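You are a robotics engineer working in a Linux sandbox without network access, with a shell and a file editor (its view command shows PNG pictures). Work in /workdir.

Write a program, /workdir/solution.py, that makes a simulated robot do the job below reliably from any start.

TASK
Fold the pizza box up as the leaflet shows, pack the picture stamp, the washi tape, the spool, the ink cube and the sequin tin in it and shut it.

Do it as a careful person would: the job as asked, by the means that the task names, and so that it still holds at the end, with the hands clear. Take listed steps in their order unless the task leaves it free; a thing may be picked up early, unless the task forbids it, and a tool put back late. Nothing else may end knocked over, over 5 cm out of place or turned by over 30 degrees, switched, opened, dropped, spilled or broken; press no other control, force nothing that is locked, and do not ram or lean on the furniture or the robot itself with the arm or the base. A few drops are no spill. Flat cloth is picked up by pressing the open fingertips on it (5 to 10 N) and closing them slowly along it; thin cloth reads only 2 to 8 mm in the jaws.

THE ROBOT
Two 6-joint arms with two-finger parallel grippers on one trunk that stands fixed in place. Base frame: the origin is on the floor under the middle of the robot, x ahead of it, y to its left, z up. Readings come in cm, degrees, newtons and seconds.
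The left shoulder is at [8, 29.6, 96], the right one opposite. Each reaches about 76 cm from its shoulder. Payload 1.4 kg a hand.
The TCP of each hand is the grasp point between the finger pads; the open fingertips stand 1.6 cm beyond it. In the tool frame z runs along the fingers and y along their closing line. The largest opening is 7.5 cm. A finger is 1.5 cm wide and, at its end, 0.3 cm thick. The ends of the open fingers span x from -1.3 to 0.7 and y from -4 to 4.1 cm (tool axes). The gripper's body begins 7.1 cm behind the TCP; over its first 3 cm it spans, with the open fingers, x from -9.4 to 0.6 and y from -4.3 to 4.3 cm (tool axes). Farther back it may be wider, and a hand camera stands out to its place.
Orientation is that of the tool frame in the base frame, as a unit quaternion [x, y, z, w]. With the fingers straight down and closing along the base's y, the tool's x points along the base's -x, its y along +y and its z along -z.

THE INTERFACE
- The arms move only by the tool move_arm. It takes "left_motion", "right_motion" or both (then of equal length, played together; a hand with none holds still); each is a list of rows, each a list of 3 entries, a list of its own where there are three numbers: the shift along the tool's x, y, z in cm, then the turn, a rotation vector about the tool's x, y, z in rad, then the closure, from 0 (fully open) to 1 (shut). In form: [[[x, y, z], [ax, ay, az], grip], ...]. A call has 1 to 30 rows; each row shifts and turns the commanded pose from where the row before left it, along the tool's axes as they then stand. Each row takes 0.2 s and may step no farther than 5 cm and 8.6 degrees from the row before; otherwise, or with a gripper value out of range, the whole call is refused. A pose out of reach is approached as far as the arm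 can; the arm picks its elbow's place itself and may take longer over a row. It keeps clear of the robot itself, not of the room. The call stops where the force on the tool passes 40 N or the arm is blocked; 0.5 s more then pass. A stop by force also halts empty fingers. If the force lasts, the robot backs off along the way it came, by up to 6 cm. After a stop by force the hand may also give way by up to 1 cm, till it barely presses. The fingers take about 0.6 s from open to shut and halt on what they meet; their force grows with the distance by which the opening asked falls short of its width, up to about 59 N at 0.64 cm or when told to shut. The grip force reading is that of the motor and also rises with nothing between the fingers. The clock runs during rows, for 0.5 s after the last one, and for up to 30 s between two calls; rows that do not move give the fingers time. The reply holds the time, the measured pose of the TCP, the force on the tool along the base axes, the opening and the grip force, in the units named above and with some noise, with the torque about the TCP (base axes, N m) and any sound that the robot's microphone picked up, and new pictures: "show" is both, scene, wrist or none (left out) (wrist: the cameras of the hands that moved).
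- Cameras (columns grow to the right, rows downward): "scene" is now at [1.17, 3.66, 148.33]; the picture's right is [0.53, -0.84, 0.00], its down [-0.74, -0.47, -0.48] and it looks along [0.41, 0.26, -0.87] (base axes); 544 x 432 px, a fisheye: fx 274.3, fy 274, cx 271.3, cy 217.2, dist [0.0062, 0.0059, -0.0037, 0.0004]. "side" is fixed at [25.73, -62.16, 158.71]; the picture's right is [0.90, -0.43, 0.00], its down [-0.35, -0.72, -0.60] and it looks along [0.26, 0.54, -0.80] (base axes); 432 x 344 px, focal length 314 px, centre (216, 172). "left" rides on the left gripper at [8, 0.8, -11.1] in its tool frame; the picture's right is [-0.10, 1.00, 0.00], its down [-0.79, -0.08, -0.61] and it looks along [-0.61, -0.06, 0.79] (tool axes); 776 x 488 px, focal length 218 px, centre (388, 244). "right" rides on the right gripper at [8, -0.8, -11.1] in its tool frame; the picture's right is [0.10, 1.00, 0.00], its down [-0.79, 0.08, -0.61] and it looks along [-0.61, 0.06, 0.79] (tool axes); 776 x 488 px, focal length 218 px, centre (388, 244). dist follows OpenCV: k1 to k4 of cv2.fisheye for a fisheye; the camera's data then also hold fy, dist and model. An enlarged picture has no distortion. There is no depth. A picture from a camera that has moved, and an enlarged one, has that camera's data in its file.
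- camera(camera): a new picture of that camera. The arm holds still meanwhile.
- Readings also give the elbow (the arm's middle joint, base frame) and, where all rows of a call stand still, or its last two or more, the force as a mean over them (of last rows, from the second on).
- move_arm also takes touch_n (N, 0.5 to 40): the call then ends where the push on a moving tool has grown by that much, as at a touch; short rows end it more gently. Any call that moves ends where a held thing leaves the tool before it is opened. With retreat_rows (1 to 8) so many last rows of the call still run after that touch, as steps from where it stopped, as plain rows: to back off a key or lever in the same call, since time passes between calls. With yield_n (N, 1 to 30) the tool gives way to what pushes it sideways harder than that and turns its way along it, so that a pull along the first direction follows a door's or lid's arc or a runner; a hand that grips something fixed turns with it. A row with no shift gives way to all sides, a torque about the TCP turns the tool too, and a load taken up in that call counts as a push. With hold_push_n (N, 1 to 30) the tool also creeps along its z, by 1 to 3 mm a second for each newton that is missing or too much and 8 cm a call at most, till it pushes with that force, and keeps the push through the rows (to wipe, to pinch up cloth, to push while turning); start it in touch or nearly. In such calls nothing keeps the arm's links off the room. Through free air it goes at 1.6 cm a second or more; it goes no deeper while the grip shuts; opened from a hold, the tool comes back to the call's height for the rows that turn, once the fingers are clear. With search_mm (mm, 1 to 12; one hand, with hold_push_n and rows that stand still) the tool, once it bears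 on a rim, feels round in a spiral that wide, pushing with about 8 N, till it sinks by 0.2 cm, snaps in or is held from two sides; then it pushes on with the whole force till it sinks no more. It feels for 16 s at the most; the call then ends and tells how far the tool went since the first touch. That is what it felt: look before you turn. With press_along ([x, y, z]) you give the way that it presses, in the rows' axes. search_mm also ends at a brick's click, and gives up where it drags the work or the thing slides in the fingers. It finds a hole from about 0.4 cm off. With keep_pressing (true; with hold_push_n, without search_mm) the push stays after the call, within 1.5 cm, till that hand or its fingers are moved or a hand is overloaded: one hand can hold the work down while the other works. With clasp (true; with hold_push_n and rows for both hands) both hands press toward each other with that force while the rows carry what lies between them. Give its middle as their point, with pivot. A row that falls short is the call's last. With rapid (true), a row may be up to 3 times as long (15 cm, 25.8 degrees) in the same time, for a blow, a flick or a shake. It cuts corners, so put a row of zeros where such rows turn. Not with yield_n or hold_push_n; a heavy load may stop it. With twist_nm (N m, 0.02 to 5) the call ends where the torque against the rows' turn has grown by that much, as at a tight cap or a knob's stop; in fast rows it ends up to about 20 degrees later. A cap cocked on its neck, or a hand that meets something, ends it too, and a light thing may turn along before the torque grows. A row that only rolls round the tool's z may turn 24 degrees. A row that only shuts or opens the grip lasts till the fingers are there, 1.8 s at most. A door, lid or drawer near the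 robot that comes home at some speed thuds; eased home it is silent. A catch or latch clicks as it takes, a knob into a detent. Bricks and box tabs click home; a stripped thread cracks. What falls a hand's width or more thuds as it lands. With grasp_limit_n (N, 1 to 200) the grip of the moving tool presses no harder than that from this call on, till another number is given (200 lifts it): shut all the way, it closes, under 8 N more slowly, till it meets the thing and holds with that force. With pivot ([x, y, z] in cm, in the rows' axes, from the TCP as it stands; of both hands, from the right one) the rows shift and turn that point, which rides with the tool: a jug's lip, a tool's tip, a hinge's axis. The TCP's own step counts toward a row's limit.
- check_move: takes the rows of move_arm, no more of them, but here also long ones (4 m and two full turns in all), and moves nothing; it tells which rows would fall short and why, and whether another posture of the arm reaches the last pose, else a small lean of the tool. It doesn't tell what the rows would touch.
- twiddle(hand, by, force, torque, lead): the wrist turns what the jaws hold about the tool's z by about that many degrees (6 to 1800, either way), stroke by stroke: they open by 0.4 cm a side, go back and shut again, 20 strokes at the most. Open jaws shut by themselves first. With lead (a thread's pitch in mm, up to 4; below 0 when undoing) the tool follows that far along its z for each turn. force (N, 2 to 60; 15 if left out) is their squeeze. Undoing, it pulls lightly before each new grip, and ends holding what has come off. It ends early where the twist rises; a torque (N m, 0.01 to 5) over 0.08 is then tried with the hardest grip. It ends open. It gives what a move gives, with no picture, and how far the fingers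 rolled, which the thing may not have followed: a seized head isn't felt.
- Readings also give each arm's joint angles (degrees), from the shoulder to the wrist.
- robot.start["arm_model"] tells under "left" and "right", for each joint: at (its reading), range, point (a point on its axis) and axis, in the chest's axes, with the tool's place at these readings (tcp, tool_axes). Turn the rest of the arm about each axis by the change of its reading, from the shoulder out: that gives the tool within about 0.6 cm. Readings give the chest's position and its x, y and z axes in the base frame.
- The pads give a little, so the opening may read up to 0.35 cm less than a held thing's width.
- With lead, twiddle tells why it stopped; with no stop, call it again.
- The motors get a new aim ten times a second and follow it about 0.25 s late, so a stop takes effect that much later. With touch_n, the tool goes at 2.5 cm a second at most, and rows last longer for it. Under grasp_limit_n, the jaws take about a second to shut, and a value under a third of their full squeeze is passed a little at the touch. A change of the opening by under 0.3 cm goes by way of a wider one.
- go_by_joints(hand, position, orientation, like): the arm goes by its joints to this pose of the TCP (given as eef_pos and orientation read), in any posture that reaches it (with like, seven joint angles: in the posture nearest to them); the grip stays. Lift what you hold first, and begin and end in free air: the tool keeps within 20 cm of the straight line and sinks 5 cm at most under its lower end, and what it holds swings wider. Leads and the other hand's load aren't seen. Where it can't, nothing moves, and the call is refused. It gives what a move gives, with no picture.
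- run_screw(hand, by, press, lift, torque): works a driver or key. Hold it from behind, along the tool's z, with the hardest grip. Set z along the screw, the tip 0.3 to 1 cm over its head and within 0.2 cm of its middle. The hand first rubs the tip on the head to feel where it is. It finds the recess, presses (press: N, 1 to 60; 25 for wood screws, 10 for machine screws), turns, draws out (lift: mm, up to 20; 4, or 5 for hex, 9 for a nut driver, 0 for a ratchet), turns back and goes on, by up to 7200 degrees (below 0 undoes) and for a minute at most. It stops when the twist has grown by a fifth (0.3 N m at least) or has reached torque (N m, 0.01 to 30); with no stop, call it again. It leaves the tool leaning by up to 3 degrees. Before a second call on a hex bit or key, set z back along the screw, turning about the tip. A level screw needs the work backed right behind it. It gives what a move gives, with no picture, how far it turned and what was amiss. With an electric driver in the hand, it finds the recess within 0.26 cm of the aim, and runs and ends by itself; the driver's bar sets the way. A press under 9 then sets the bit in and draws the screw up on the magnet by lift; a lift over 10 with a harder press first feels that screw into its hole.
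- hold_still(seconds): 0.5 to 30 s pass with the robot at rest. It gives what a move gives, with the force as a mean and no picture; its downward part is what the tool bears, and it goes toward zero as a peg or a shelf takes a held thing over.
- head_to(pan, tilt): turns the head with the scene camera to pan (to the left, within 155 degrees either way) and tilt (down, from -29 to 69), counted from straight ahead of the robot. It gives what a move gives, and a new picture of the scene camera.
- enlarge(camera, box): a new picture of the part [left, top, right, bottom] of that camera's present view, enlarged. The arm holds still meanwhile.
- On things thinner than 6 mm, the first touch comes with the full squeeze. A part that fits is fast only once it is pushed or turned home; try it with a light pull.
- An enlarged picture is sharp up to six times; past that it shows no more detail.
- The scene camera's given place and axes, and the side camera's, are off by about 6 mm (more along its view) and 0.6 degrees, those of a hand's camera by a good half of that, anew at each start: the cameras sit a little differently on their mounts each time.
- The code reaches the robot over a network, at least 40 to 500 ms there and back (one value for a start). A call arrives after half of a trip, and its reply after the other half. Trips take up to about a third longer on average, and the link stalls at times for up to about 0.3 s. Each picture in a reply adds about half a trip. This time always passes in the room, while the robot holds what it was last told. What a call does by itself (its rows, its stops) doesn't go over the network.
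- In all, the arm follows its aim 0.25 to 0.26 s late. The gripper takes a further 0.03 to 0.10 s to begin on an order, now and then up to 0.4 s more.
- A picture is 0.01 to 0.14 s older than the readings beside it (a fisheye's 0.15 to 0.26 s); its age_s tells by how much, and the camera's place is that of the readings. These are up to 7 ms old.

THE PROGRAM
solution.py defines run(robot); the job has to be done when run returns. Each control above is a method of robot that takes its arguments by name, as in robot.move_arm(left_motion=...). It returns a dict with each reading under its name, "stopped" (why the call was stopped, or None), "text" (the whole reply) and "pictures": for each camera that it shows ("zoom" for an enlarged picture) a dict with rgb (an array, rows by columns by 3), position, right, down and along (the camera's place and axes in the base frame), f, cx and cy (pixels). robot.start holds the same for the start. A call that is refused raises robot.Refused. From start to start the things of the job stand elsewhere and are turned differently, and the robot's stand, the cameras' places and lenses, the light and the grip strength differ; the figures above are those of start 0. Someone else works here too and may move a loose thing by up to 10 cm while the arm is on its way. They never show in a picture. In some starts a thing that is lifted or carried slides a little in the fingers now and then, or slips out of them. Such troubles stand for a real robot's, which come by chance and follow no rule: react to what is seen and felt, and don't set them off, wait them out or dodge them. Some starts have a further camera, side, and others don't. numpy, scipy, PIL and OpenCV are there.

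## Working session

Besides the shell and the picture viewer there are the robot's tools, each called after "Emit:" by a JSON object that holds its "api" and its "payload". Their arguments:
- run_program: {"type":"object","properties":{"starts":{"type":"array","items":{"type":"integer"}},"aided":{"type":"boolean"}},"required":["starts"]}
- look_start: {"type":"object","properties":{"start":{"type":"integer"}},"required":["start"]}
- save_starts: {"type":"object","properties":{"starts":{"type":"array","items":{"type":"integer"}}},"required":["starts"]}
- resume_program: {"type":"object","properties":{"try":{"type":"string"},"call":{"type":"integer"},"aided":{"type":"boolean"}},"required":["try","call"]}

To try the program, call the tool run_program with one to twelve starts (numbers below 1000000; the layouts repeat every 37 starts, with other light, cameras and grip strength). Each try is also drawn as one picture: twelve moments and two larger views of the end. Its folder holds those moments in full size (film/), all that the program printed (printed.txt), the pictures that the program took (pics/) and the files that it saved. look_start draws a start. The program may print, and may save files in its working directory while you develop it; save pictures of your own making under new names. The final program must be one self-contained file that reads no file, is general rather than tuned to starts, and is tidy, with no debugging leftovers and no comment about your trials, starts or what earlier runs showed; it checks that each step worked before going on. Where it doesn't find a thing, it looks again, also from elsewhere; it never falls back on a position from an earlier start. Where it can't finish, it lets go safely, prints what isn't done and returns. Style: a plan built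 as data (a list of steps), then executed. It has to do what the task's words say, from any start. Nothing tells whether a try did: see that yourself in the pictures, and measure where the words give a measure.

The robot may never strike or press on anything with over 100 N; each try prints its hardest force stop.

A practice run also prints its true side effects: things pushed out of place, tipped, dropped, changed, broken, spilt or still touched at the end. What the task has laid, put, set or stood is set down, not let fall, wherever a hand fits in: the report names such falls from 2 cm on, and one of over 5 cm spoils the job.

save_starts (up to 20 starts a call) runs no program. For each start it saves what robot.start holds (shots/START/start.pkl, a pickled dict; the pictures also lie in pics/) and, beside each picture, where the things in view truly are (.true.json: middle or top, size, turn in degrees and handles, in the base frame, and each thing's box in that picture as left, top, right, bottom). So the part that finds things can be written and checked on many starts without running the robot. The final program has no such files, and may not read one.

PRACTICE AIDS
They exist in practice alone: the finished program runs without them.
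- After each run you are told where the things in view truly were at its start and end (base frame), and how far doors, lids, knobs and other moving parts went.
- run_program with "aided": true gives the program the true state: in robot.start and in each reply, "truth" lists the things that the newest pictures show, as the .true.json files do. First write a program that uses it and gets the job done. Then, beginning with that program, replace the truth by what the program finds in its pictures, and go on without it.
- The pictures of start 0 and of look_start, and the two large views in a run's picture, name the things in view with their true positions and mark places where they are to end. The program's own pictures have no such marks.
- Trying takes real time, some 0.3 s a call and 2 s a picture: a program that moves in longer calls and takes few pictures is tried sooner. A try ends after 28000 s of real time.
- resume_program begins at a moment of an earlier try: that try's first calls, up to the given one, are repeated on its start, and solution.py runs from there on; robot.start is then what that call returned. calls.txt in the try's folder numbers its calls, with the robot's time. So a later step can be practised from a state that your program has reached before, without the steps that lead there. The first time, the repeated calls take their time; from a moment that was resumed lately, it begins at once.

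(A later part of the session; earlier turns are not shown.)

Emit:
{"api": "run_program", "payload": {"starts": [3,9,20,27], "aided": true}}

```text
start 3: the program ran to its end; ended at 0 s after 0 calls; force stops 0; side effects: none; picture: runs/079_start3/film.png
truly, at the start (base frame, cm): pizza box middle [33.2, -0.7, 74.1], turned 160.0 degrees; picture stamp middle [38.9, 31.9, 75.9], turned 47.0 degrees; pizza box inside top [33.1, -0.8, 74.3], turned 160.0 degrees; washi tape middle [32.7, 38.7, 75.7], turned 41.0 degrees; spool middle [41.3, 40.1, 76.3], turned 41.0 degrees; ink cube middle [47.8, 33.0, 75.8], turned 32.0 degrees; sequin tin middle [45.0, 25.0, 75.9], turned 41.0 degrees; pizza box right side middle [23.1, 3.0, 74.1], turned to -0.0 degrees (shut 90.0, open 0.0); pizza box right front ear middle [26.9, 13.6, 74.1], turned to -0.0 degrees (shut 90.0, open 0.0); pizza box right back ear middle [19.3, -7.5, 74.1], turned to 0.0 degrees (shut 90.0, open 0.0); pizza box front wall middle [37.0, 9.9, 74.1], turned to -0.0 degrees (shut 90.0, open 0.0); pizza box back wall middle [29.4, -11.2, 74.1], turned to -0.0 degrees (shut 90.0, open 0.0); goods board middle [41.5, 34.2, 74.4], turned 41.0 degrees; pizza box wall top middle [37.9, 12.6, 74.1], turned to -0.0 degrees (shut 90.0, open 0.0); pizza box left side middle [43.2, -4.3, 74.1], turned to -0.0 degrees (shut 90.0, open 0.0); pizza box inner wall middle [38.9, 15.3, 74.1], turned to -0.0 degrees (shut 90.0, open 0.0)
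truly, at the end (base frame, cm): pizza box middle [33.2, -0.7, 74.1], turned 160.0 degrees; picture stamp middle [38.9, 31.9, 75.9], turned 47.0 degrees; pizza box inside top [33.1, -0.8, 74.3], turned 160.0 degrees; washi tape middle [32.7, 38.7, 75.7], turned 41.0 degrees; spool middle [41.3, 40.1, 76.3], turned 41.0 degrees; ink cube middle [47.8, 33.0, 75.8], turned 32.0 degrees; sequin tin middle [45.0, 25.0, 75.9], turned 41.0 degrees; pizza box right side middle [23.1, 3.0, 74.1], turned to -0.0 degrees (shut 90.0, open 0.0); pizza box right front ear middle [26.9, 13.6, 74.1], turned to -0.0 degrees (shut 90.0, open 0.0); pizza box right back ear middle [19.3, -7.5, 74.1], turned to 0.0 degrees (shut 90.0, open 0.0); pizza box front wall middle [37.0, 9.9, 74.1], turned to -0.0 degrees (shut 90.0, open 0.0); pizza box back wall middle [29.4, -11.2, 74.1], turned to -0.0 degrees (shut 90.0, open 0.0); goods board middle [41.5, 34.2, 74.4], turned 41.0 degrees; pizza box wall top middle [37.9, 12.6, 74.1], turned to -0.0 degrees (shut 90.0, open 0.0); pizza box left side middle [43.2, -4.3, 74.1], turned to -0.0 degrees (shut 90.0, open 0.0); pizza box inner wall middle [38.9, 15.3, 74.1], turned to -0.0 degrees (shut 90.0, open 0.0)
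truly, parts that move: pizza box right side turns from 90 (shut) to 0 (open) degrees: -0 at the start, -0 to -0 on the way, -0 at the end; pizza box right front ear turns from 90 (shut) to 0 (open) degrees: -0 at the start, -0 to -0 on the way, -0 at the end; pizza box right back ear turns from 90 (shut) to 0 (open) degrees: 0 at the start, 0 to 0 on the way, 0 at the end; pizza box front wall turns from 90 (shut) to 0 (open) degrees: -0 at the start, -0 to -0 on the way, -0 at the end; pizza box back wall turns from 90 (shut) to 0 (open) degrees: -0 at the start, -0 to -0 on the way, -0 at the end; pizza box wall top turns from 90 (shut) to 0 (open) degrees: -0 at the start, -0 to -0 on the way, -0 at the end; pizza box left side turns from 90 (shut) to 0 (open) degrees: -0 at the start, -0 to -0 on the way, -0 at the end; pizza box inner wall turns from 90 (shut) to 0 (open) degrees: -0 at the start, -0 to -0 on the way, -0 at the end

start 9: the program ran to its end; ended at 0 s after 0 calls; force stops 0; side effects: none; picture: runs/079_start9/film.png
truly, at the start (base frame, cm): pizza box middle [45.2, -19.1, 74.1], turned 172.0 degrees; picture stamp middle [51.9, 18.2, 75.9], turned 163.0 degrees; pizza box inside top [45.2, -19.2, 74.3], turned 172.0 degrees; washi tape middle [48.5, 9.7, 75.7], turned 157.0 degrees; spool middle [43.5, 16.8, 76.3], turned 157.0 degrees; ink cube middle [47.1, 25.7, 75.8], turned 148.0 degrees; sequin tin middle [55.6, 26.7, 75.9], turned 157.0 degrees; pizza box right front ear middle [36.2, -6.4, 74.1], turned to -0.0 degrees (shut 90.0, open 0.0); pizza box right side middle [34.6, -17.5, 74.1], turned to -0.0 degrees (shut 90.0, open 0.0); pizza box front wall middle [46.8, -7.9, 74.1], turned to -0.0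 degrees (shut 90.0, open 0.0); pizza box wall top middle [47.2, -5.1, 74.1], turned to -0.0 degrees (shut 90.0, open 0.0); pizza box inner wall middle [47.6, -2.3, 74.1], turned to -0.0 degrees (shut 90.0, open 0.0); pizza box right back ear middle [33.0, -28.6, 74.1], turned to 0.0 degrees (shut 90.0, open 0.0); pizza box back wall middle [43.6, -30.2, 74.1], turned to -0.0 degrees (shut 90.0, open 0.0); pizza box left front ear middle [57.4, -9.5, 74.1], turned to -0.0 degrees (shut 90.0, open 0.0); pizza box left side middle [55.8, -20.6, 74.1], turned to -0.0 degrees (shut 90.0, open 0.0)
truly, at the end (base frame, cm): pizza box middle [45.2, -19.1, 74.1], turned 172.0 degrees; picture stamp middle [51.9, 18.2, 75.9], turned 163.0 degrees; pizza box inside top [45.2, -19.2, 74.3], turned 172.0 degrees; washi tape middle [48.5, 9.7, 75.7], turned 157.0 degrees; spool middle [43.5, 16.8, 76.3], turned 157.0 degrees; ink cube middle [47.1, 25.7, 75.8], turned 148.0 degrees; sequin tin middle [55.6, 26.7, 75.9], turned 157.0 degrees; pizza box right front ear middle [36.2, -6.4, 74.1], turned to -0.0 degrees (shut 90.0, open 0.0); pizza box right side middle [34.6, -17.5, 74.1], turned to -0.0 degrees (shut 90.0, open 0.0); pizza box front wall middle [46.8, -7.9, 74.1], turned to -0.0 degrees (shut 90.0, open 0.0); pizza box wall top middle [47.2, -5.1, 74.1], turned to -0.0 degrees (shut 90.0, open 0.0); pizza box inner wall middle [47.6, -2.3, 74.1], turned to -0.0 degrees (shut 90.0, open 0.0); pizza box right back ear middle [33.0, -28.6, 74.1], turned to 0.0 degrees (shut 90.0, open 0.0); pizza box back wall middle [43.6, -30.2, 74.1], turned to -0.0 degrees (shut 90.0, open 0.0); pizza box left front ear middle [57.4, -9.5, 74.1], turned to -0.0 degrees (shut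 90.0, open 0.0); pizza box left side middle [55.8, -20.6, 74.1], turned to -0.0 degrees (shut 90.0, open 0.0)
truly, parts that move: pizza box right front ear turns from 90 (shut) to 0 (open) degrees: -0 at the start, -0 to -0 on the way, -0 at the end; pizza box right side turns from 90 (shut) to 0 (open) degrees: -0 at the start, -0 to -0 on the way, -0 at the end; pizza box front wall turns from 90 (shut) to 0 (open) degrees: -0 at the start, -0 to -0 on the way, -0 at the end; pizza box wall top turns from 90 (shut) to 0 (open) degrees: -0 at the start, -0 to -0 on the way, -0 at the end; pizza box inner wall turns from 90 (shut) to 0 (open) degrees: -0 at the start, -0 to -0 on the way, -0 at the end; pizza box right back ear turns from 90 (shut) to 0 (open) degrees: 0 at the start, 0 to 0 on the way, 0 at the end; pizza box back wall turns from 90 (shut) to 0 (open) degrees: -0 at the start, -0 to -0 on the way, -0 at the end; pizza box left front ear turns from 90 (shut) to 0 (open) degrees: -0 at the start, -0 to -0 on the way, -0 at the end

start 20: the program ran to its end; ended at 0 s after 0 calls; force stops 0; side effects: none; picture: runs/079_start20/film.png
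truly, at the start (base frame, cm): pizza box middle [34.8, -14.8, 74.1], turned -173.0 degrees; picture stamp middle [42.5, 23.1, 75.9], turned -117.0 degrees; pizza box inside top [34.8, -15.0, 74.3], turned -173.0 degrees; washi tape middle [50.3, 18.2, 75.7], turned -123.0 degrees; spool middle [42.4, 14.5, 76.3], turned -123.0 degrees; ink cube middle [34.2, 19.6, 75.8], turned -132.0 degrees; sequin tin middle [34.8, 28.1, 75.9], turned -123.0 degrees; goods board middle [40.6, 20.2, 74.4], turned -123.0 degrees; pizza box right front ear middle [22.8, -4.9, 74.1], turned to -0.0 degrees (shut 90.0, open 0.0); pizza box front wall middle [33.4, -3.7, 74.1], turned to -0.0 degrees (shut 90.0, open 0.0); pizza box wall top middle [33.1, -0.8, 74.1], turned to -0.0 degrees (shut 90.0, open 0.0); pizza box right side middle [24.1, -16.1, 74.1], turned to -0.0 degrees (shut 90.0, open 0.0); pizza box inner wall middle [32.7, 2.0, 74.1], turned to -0.0 degrees (shut 90.0, open 0.0); pizza box left front ear middle [44.1, -2.4, 74.1], turned to -0.0 degrees (shut 90.0, open 0.0); pizza box left side middle [45.4, -13.5, 74.1], turned to -0.0 degrees (shut 90.0, open 0.0); pizza box right back ear middle [25.5, -27.2, 74.1], turned to 0.0 degrees (shut 90.0, open 0.0)
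truly, at the end (base frame, cm): pizza box middle [34.8, -14.8, 74.1], turned -173.0 degrees; picture stamp middle [42.5, 23.1, 75.9], turned -117.0 degrees; pizza box inside top [34.8, -15.0, 74.3], turned -173.0 degrees; washi tape middle [50.3, 18.2, 75.7], turned -123.0 degrees; spool middle [42.4, 14.5, 76.3], turned -123.0 degrees; ink cube middle [34.2, 19.6, 75.8], turned -132.0 degrees; sequin tin middle [34.8, 28.1, 75.9], turned -123.0 degrees; goods board middle [40.6, 20.2, 74.4], turned -123.0 degrees; pizza box right front ear middle [22.8, -4.9, 74.1], turned to -0.0 degrees (shut 90.0, open 0.0); pizza box front wall middle [33.4, -3.7, 74.1], turned to -0.0 degrees (shut 90.0, open 0.0); pizza box wall top middle [33.1, -0.8, 74.1], turned to -0.0 degrees (shut 90.0, open 0.0); pizza box right side middle [24.1, -16.1, 74.1], turned to -0.0 degrees (shut 90.0, open 0.0); pizza box inner wall middle [32.7, 2.0, 74.1], turned to -0.0 degrees (shut 90.0, open 0.0); pizza box left front ear middle [44.1, -2.4, 74.1], turned to -0.0 degrees (shut 90.0, open 0.0); pizza box left side middle [45.4, -13.5, 74.1], turned to -0.0 degrees (shut 90.0, open 0.0); pizza box right back ear middle [25.5, -27.2, 74.1], turned to 0.0 degrees (shut 90.0, open 0.0)
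truly, parts that move: pizza box right front ear turns from 90 (shut) to 0 (open) degrees: -0 at the start, -0 to -0 on the way, -0 at the end; pizza box front wall turns from 90 (shut) to 0 (open) degrees: -0 at the start, -0 to -0 on the way, -0 at the end; pizza box wall top turns from 90 (shut) to 0 (open) degrees: -0 at the start, -0 to -0 on the way, -0 at the end; pizza box right side turns from 90 (shut) to 0 (open) degrees: -0 at the start, -0 to -0 on the way, -0 at the end; pizza box inner wall turns from 90 (shut) to 0 (open) degrees: -0 at the start, -0 to -0 on the way, -0 at the end; pizza box left front ear turns from 90 (shut) to 0 (open) degrees: -0 at the start, -0 to -0 on the way, -0 at the end; pizza box left side turns from 90 (shut) to 0 (open) degrees: -0 at the start, -0 to -0 on the way, -0 at the end; pizza box right back ear turns from 90 (shut) to 0 (open) degrees: 0 at the start, 0 to 0 on the way, 0 at the end

start 27: the program ran to its end; ended at 0 s after 0 calls; force stops 0; side effects: none; picture: runs/079_start27/film.png
truly, at the start (base frame, cm): pizza box middle [39.0, -29.1, 74.1], turned -9.0 degrees; picture stamp middle [43.1, 23.3, 75.9], turned 64.0 degrees; pizza box inside top [39.1, -29.0, 74.3], turned -9.0 degrees; washi tape middle [35.2, 28.0, 75.7], turned 58.0 degrees; spool middle [43.0, 31.9, 76.3], turned 58.0 degrees; ink cube middle [51.3, 27.0, 75.8], turned 49.0 degrees; sequin tin middle [50.9, 18.5, 75.9], turned 58.0 degrees; pizza box left lid wing middle [32.8, -5.7, 74.1], turned to 0.0 degrees (shut 90.0, open 0.0); pizza box left back ear middle [30.1, -16.5, 74.1], turned to 0.0 degrees (shut 90.0, open 0.0); pizza box lid middle [42.3, -7.5, 74.1], turned to 0.0 degrees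 (shut 90.0, open 0.0); pizza box lid flap middle [43.8, 2.7, 74.1], turned to 0.0 degrees (shut 90.0, open 0.0); pizza box back wall middle [40.7, -18.0, 74.1], turned to -0.0 degrees (shut 90.0, open 0.0); pizza box left side middle [28.4, -27.5, 74.1], turned to -0.0 degrees (shut 90.0, open 0.0); goods board middle [44.9, 26.2, 74.4], turned 58.0 degrees; pizza box right lid wing middle [51.9, -8.6, 74.1], turned to 0.0 degrees (shut 90.0, open 0.0); pizza box right back ear middle [51.3, -19.7, 74.1], turned to 0.0 degrees (shut 90.0, open 0.0)
truly, at the end (base frame, cm): pizza box middle [39.0, -29.1, 74.1], turned -9.0 degrees; picture stamp middle [43.1, 23.3, 75.9], turned 64.0 degrees; pizza box inside top [39.1, -29.0, 74.3], turned -9.0 degrees; washi tape middle [35.2, 28.0, 75.7], turned 58.0 degrees; spool middle [43.0, 31.9, 76.3], turned 58.0 degrees; ink cube middle [51.3, 27.0, 75.8], turned 49.0 degrees; sequin tin middle [50.9, 18.5, 75.9], turned 58.0 degrees; pizza box left lid wing middle [32.8, -5.7, 74.1], turned to 0.0 degrees (shut 90.0, open 0.0); pizza box left back ear middle [30.1, -16.5, 74.1], turned to 0.0 degrees (shut 90.0, open 0.0); pizza box lid middle [42.3, -7.5, 74.1], turned to 0.0 degrees (shut 90.0, open 0.0); pizza box lid flap middle [43.8, 2.7, 74.1], turned to 0.0 degrees (shut 90.0, open 0.0); pizza box back wall middle [40.7, -18.0, 74.1], turned to -0.0 degrees (shut 90.0, open 0.0); pizza box left side middle [28.4, -27.5, 74.1], turned to -0.0 degrees (shut 90.0, open 0.0); goods board middle [44.9, 26.2, 74.4], turned 58.0 degrees; pizza box right lid wing middle [51.9, -8.6, 74.1], turned to 0.0 degrees (shut 90.0, open 0.0); pizza box right back ear middle [51.3, -19.7, 74.1], turned to 0.0 degrees (shut 90.0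, open 0.0)
truly, parts that move: pizza box left lid wing turns from 90 (shut) to 0 (open) degrees: 0 at the start, 0 to 0 on the way, 0 at the end; pizza box left back ear turns from 90 (shut) to 0 (open) degrees: 0 at the start, 0 to 0 on the way, 0 at the end; pizza box lid turns from 90 (shut) to 0 (open) degrees: 0 at the start, 0 to 0 on the way, 0 at the end; pizza box lid flap turns from 90 (shut) to 0 (open) degrees: 0 at the start, 0 to 0 on the way, 0 at the end; pizza box back wall turns from 90 (shut) to 0 (open) degrees: -0 at the start, -0 to -0 on the way, -0 at the end; pizza box left side turns from 90 (shut) to 0 (open) degrees: -0 at the start, -0 to -0 on the way, -0 at the end; pizza box right lid wing turns from 90 (shut) to 0 (open) degrees: 0 at the start, 0 to 0 on the way, 0 at the end; pizza box right back ear turns from 90 (shut) to 0 (open) degrees: 0 at the start, 0 to 0 on the way, 0 at the end
```

```bash
cd /workdir && cat runs/079*/out.txt | sed 's/array//g;s/  */ /g;s/np.float64//g'
```

```text
or t in robot.start['truth']}
 ~~~~~~~~~~^^
 File "solution.py", line 1470, in survey
 found = next(filter(None, (find_layout(self.overview(pan)) for pan in (0, -20, 20))), None)
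 File "solution.py", line 1470, in <genexpr>
 found = next(filter(None, (find_layout(self.overview(pan)) for pan in (0, -20, 20))), None)
 ~~~~~~~~~~~~~^^^^^
 File "solution.py", line 1465, in overview
 self.let_go()
 ~~~~~~~~~~~^^
 File "solution.py", line 1583, in let_go
 self.park(arm)
 ~~~~~~~~~^^^^^
 File "solution.py", line 1549, in park
 self.go(arm, PARKED[arm.name])
 ~~~~~~~^^^^^^^^^^^^^^^^^^^^^^^
 File "solution.py", line 1540, in go
 height = max(TABLE + 7, self.box.carry(MARK_AT, MARK_PANEL)[:, 2].max() + 2)
 ^^^^^^^^^^^^^^
AttributeError: 'NoneType' object has no attribute 'carry'

or t in robot.start['truth']}
 ~~~~~~~~~~^^
 File "solution.py", line 1470, in survey
 found = next(filter(None, (find_layout(self.overview(pan)) for pan in (0, -20, 20))), None)
 File "solution.py", line 1470, in <genexpr>
 found = next(filter(None, (find_layout(self.overview(pan)) for pan in (0, -20, 20))), None)
 ~~~~~~~~~~~~~^^^^^
 File "solution.py", line 1465, in overview
 self.let_go()
 ~~~~~~~~~~~^^
 File "solution.py", line 1583, in let_go
 self.park(arm)
 ~~~~~~~~~^^^^^
 File "solution.py", line 1549, in park
 self.go(arm, PARKED[arm.name])
 ~~~~~~~^^^^^^^^^^^^^^^^^^^^^^^
 File "solution.py", line 1540, in go
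 height = max(TABLE + 7, self.box.carry(MARK_AT, MARK_PANEL)[:, 2].max() + 2)
 ^^^^^^^^^^^^^^
AttributeError: 'NoneType' object has no attribute 'carry'

or t in robot.start['truth']}
 ~~~~~~~~~~^^
 File "solution.py", line 1470, in survey
 found = next(filter(None, (find_layout(self.overview(pan)) for pan in (0, -20, 20))), None)
 File "solution.py", line 1470, in <genexpr>
 found = next(filter(None, (find_layout(self.overview(pan)) for pan in (0, -20, 20))), None)
 ~~~~~~~~~~~~~^^^^^
 File "solution.py", line 1465, in overview
 self.let_go()
 ~~~~~~~~~~~^^
 File "solution.py", line 1583, in let_go
 self.park(arm)
 ~~~~~~~~~^^^^^
 File "solution.py", line 1549, in park
 self.go(arm, PARKED[arm.name])
 ~~~~~~~^^^^^^^^^^^^^^^^^^^^^^^
 File "solution.py", line 1540, in go
 height = max(TABLE + 7, self.box.carry(MARK_AT, MARK_PANEL)[:, 2].max() + 2)
 ^^^^^^^^^^^^^^
AttributeError: 'NoneType' object has no attribute 'carry'

or t in robot.start['truth']}
 ~~~~~~~~~~^^
 File "solution.py", line 1470, in survey
 found = next(filter(None, (find_layout(self.overview(pan)) for pan in (0, -20, 20))), None)
 File "solution.py", line 1470, in <genexpr>
 found = next(filter(None, (find_layout(self.overview(pan)) for pan in (0, -20, 20))), None)
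 ~~~~~~~~~~~~~^^^^^
 File "solution.py", line 1465, in overview
 self.let_go()
 ~~~~~~~~~~~^^
 File "solution.py", line 1583, in let_go
 self.park(arm)
 ~~~~~~~~~^^^^^
 File "solution.py", line 1549, in park
 self.go(arm, PARKED[arm.name])
 ~~~~~~~^^^^^^^^^^^^^^^^^^^^^^^
 File "solution.py", line 1540, in go
 height = max(TABLE + 7, self.box.carry(MARK_AT, MARK_PANEL)[:, 2].max() + 2)
 ^^^^^^^^^^^^^^
AttributeError: 'NoneType' object has no attribute 'carry'
```

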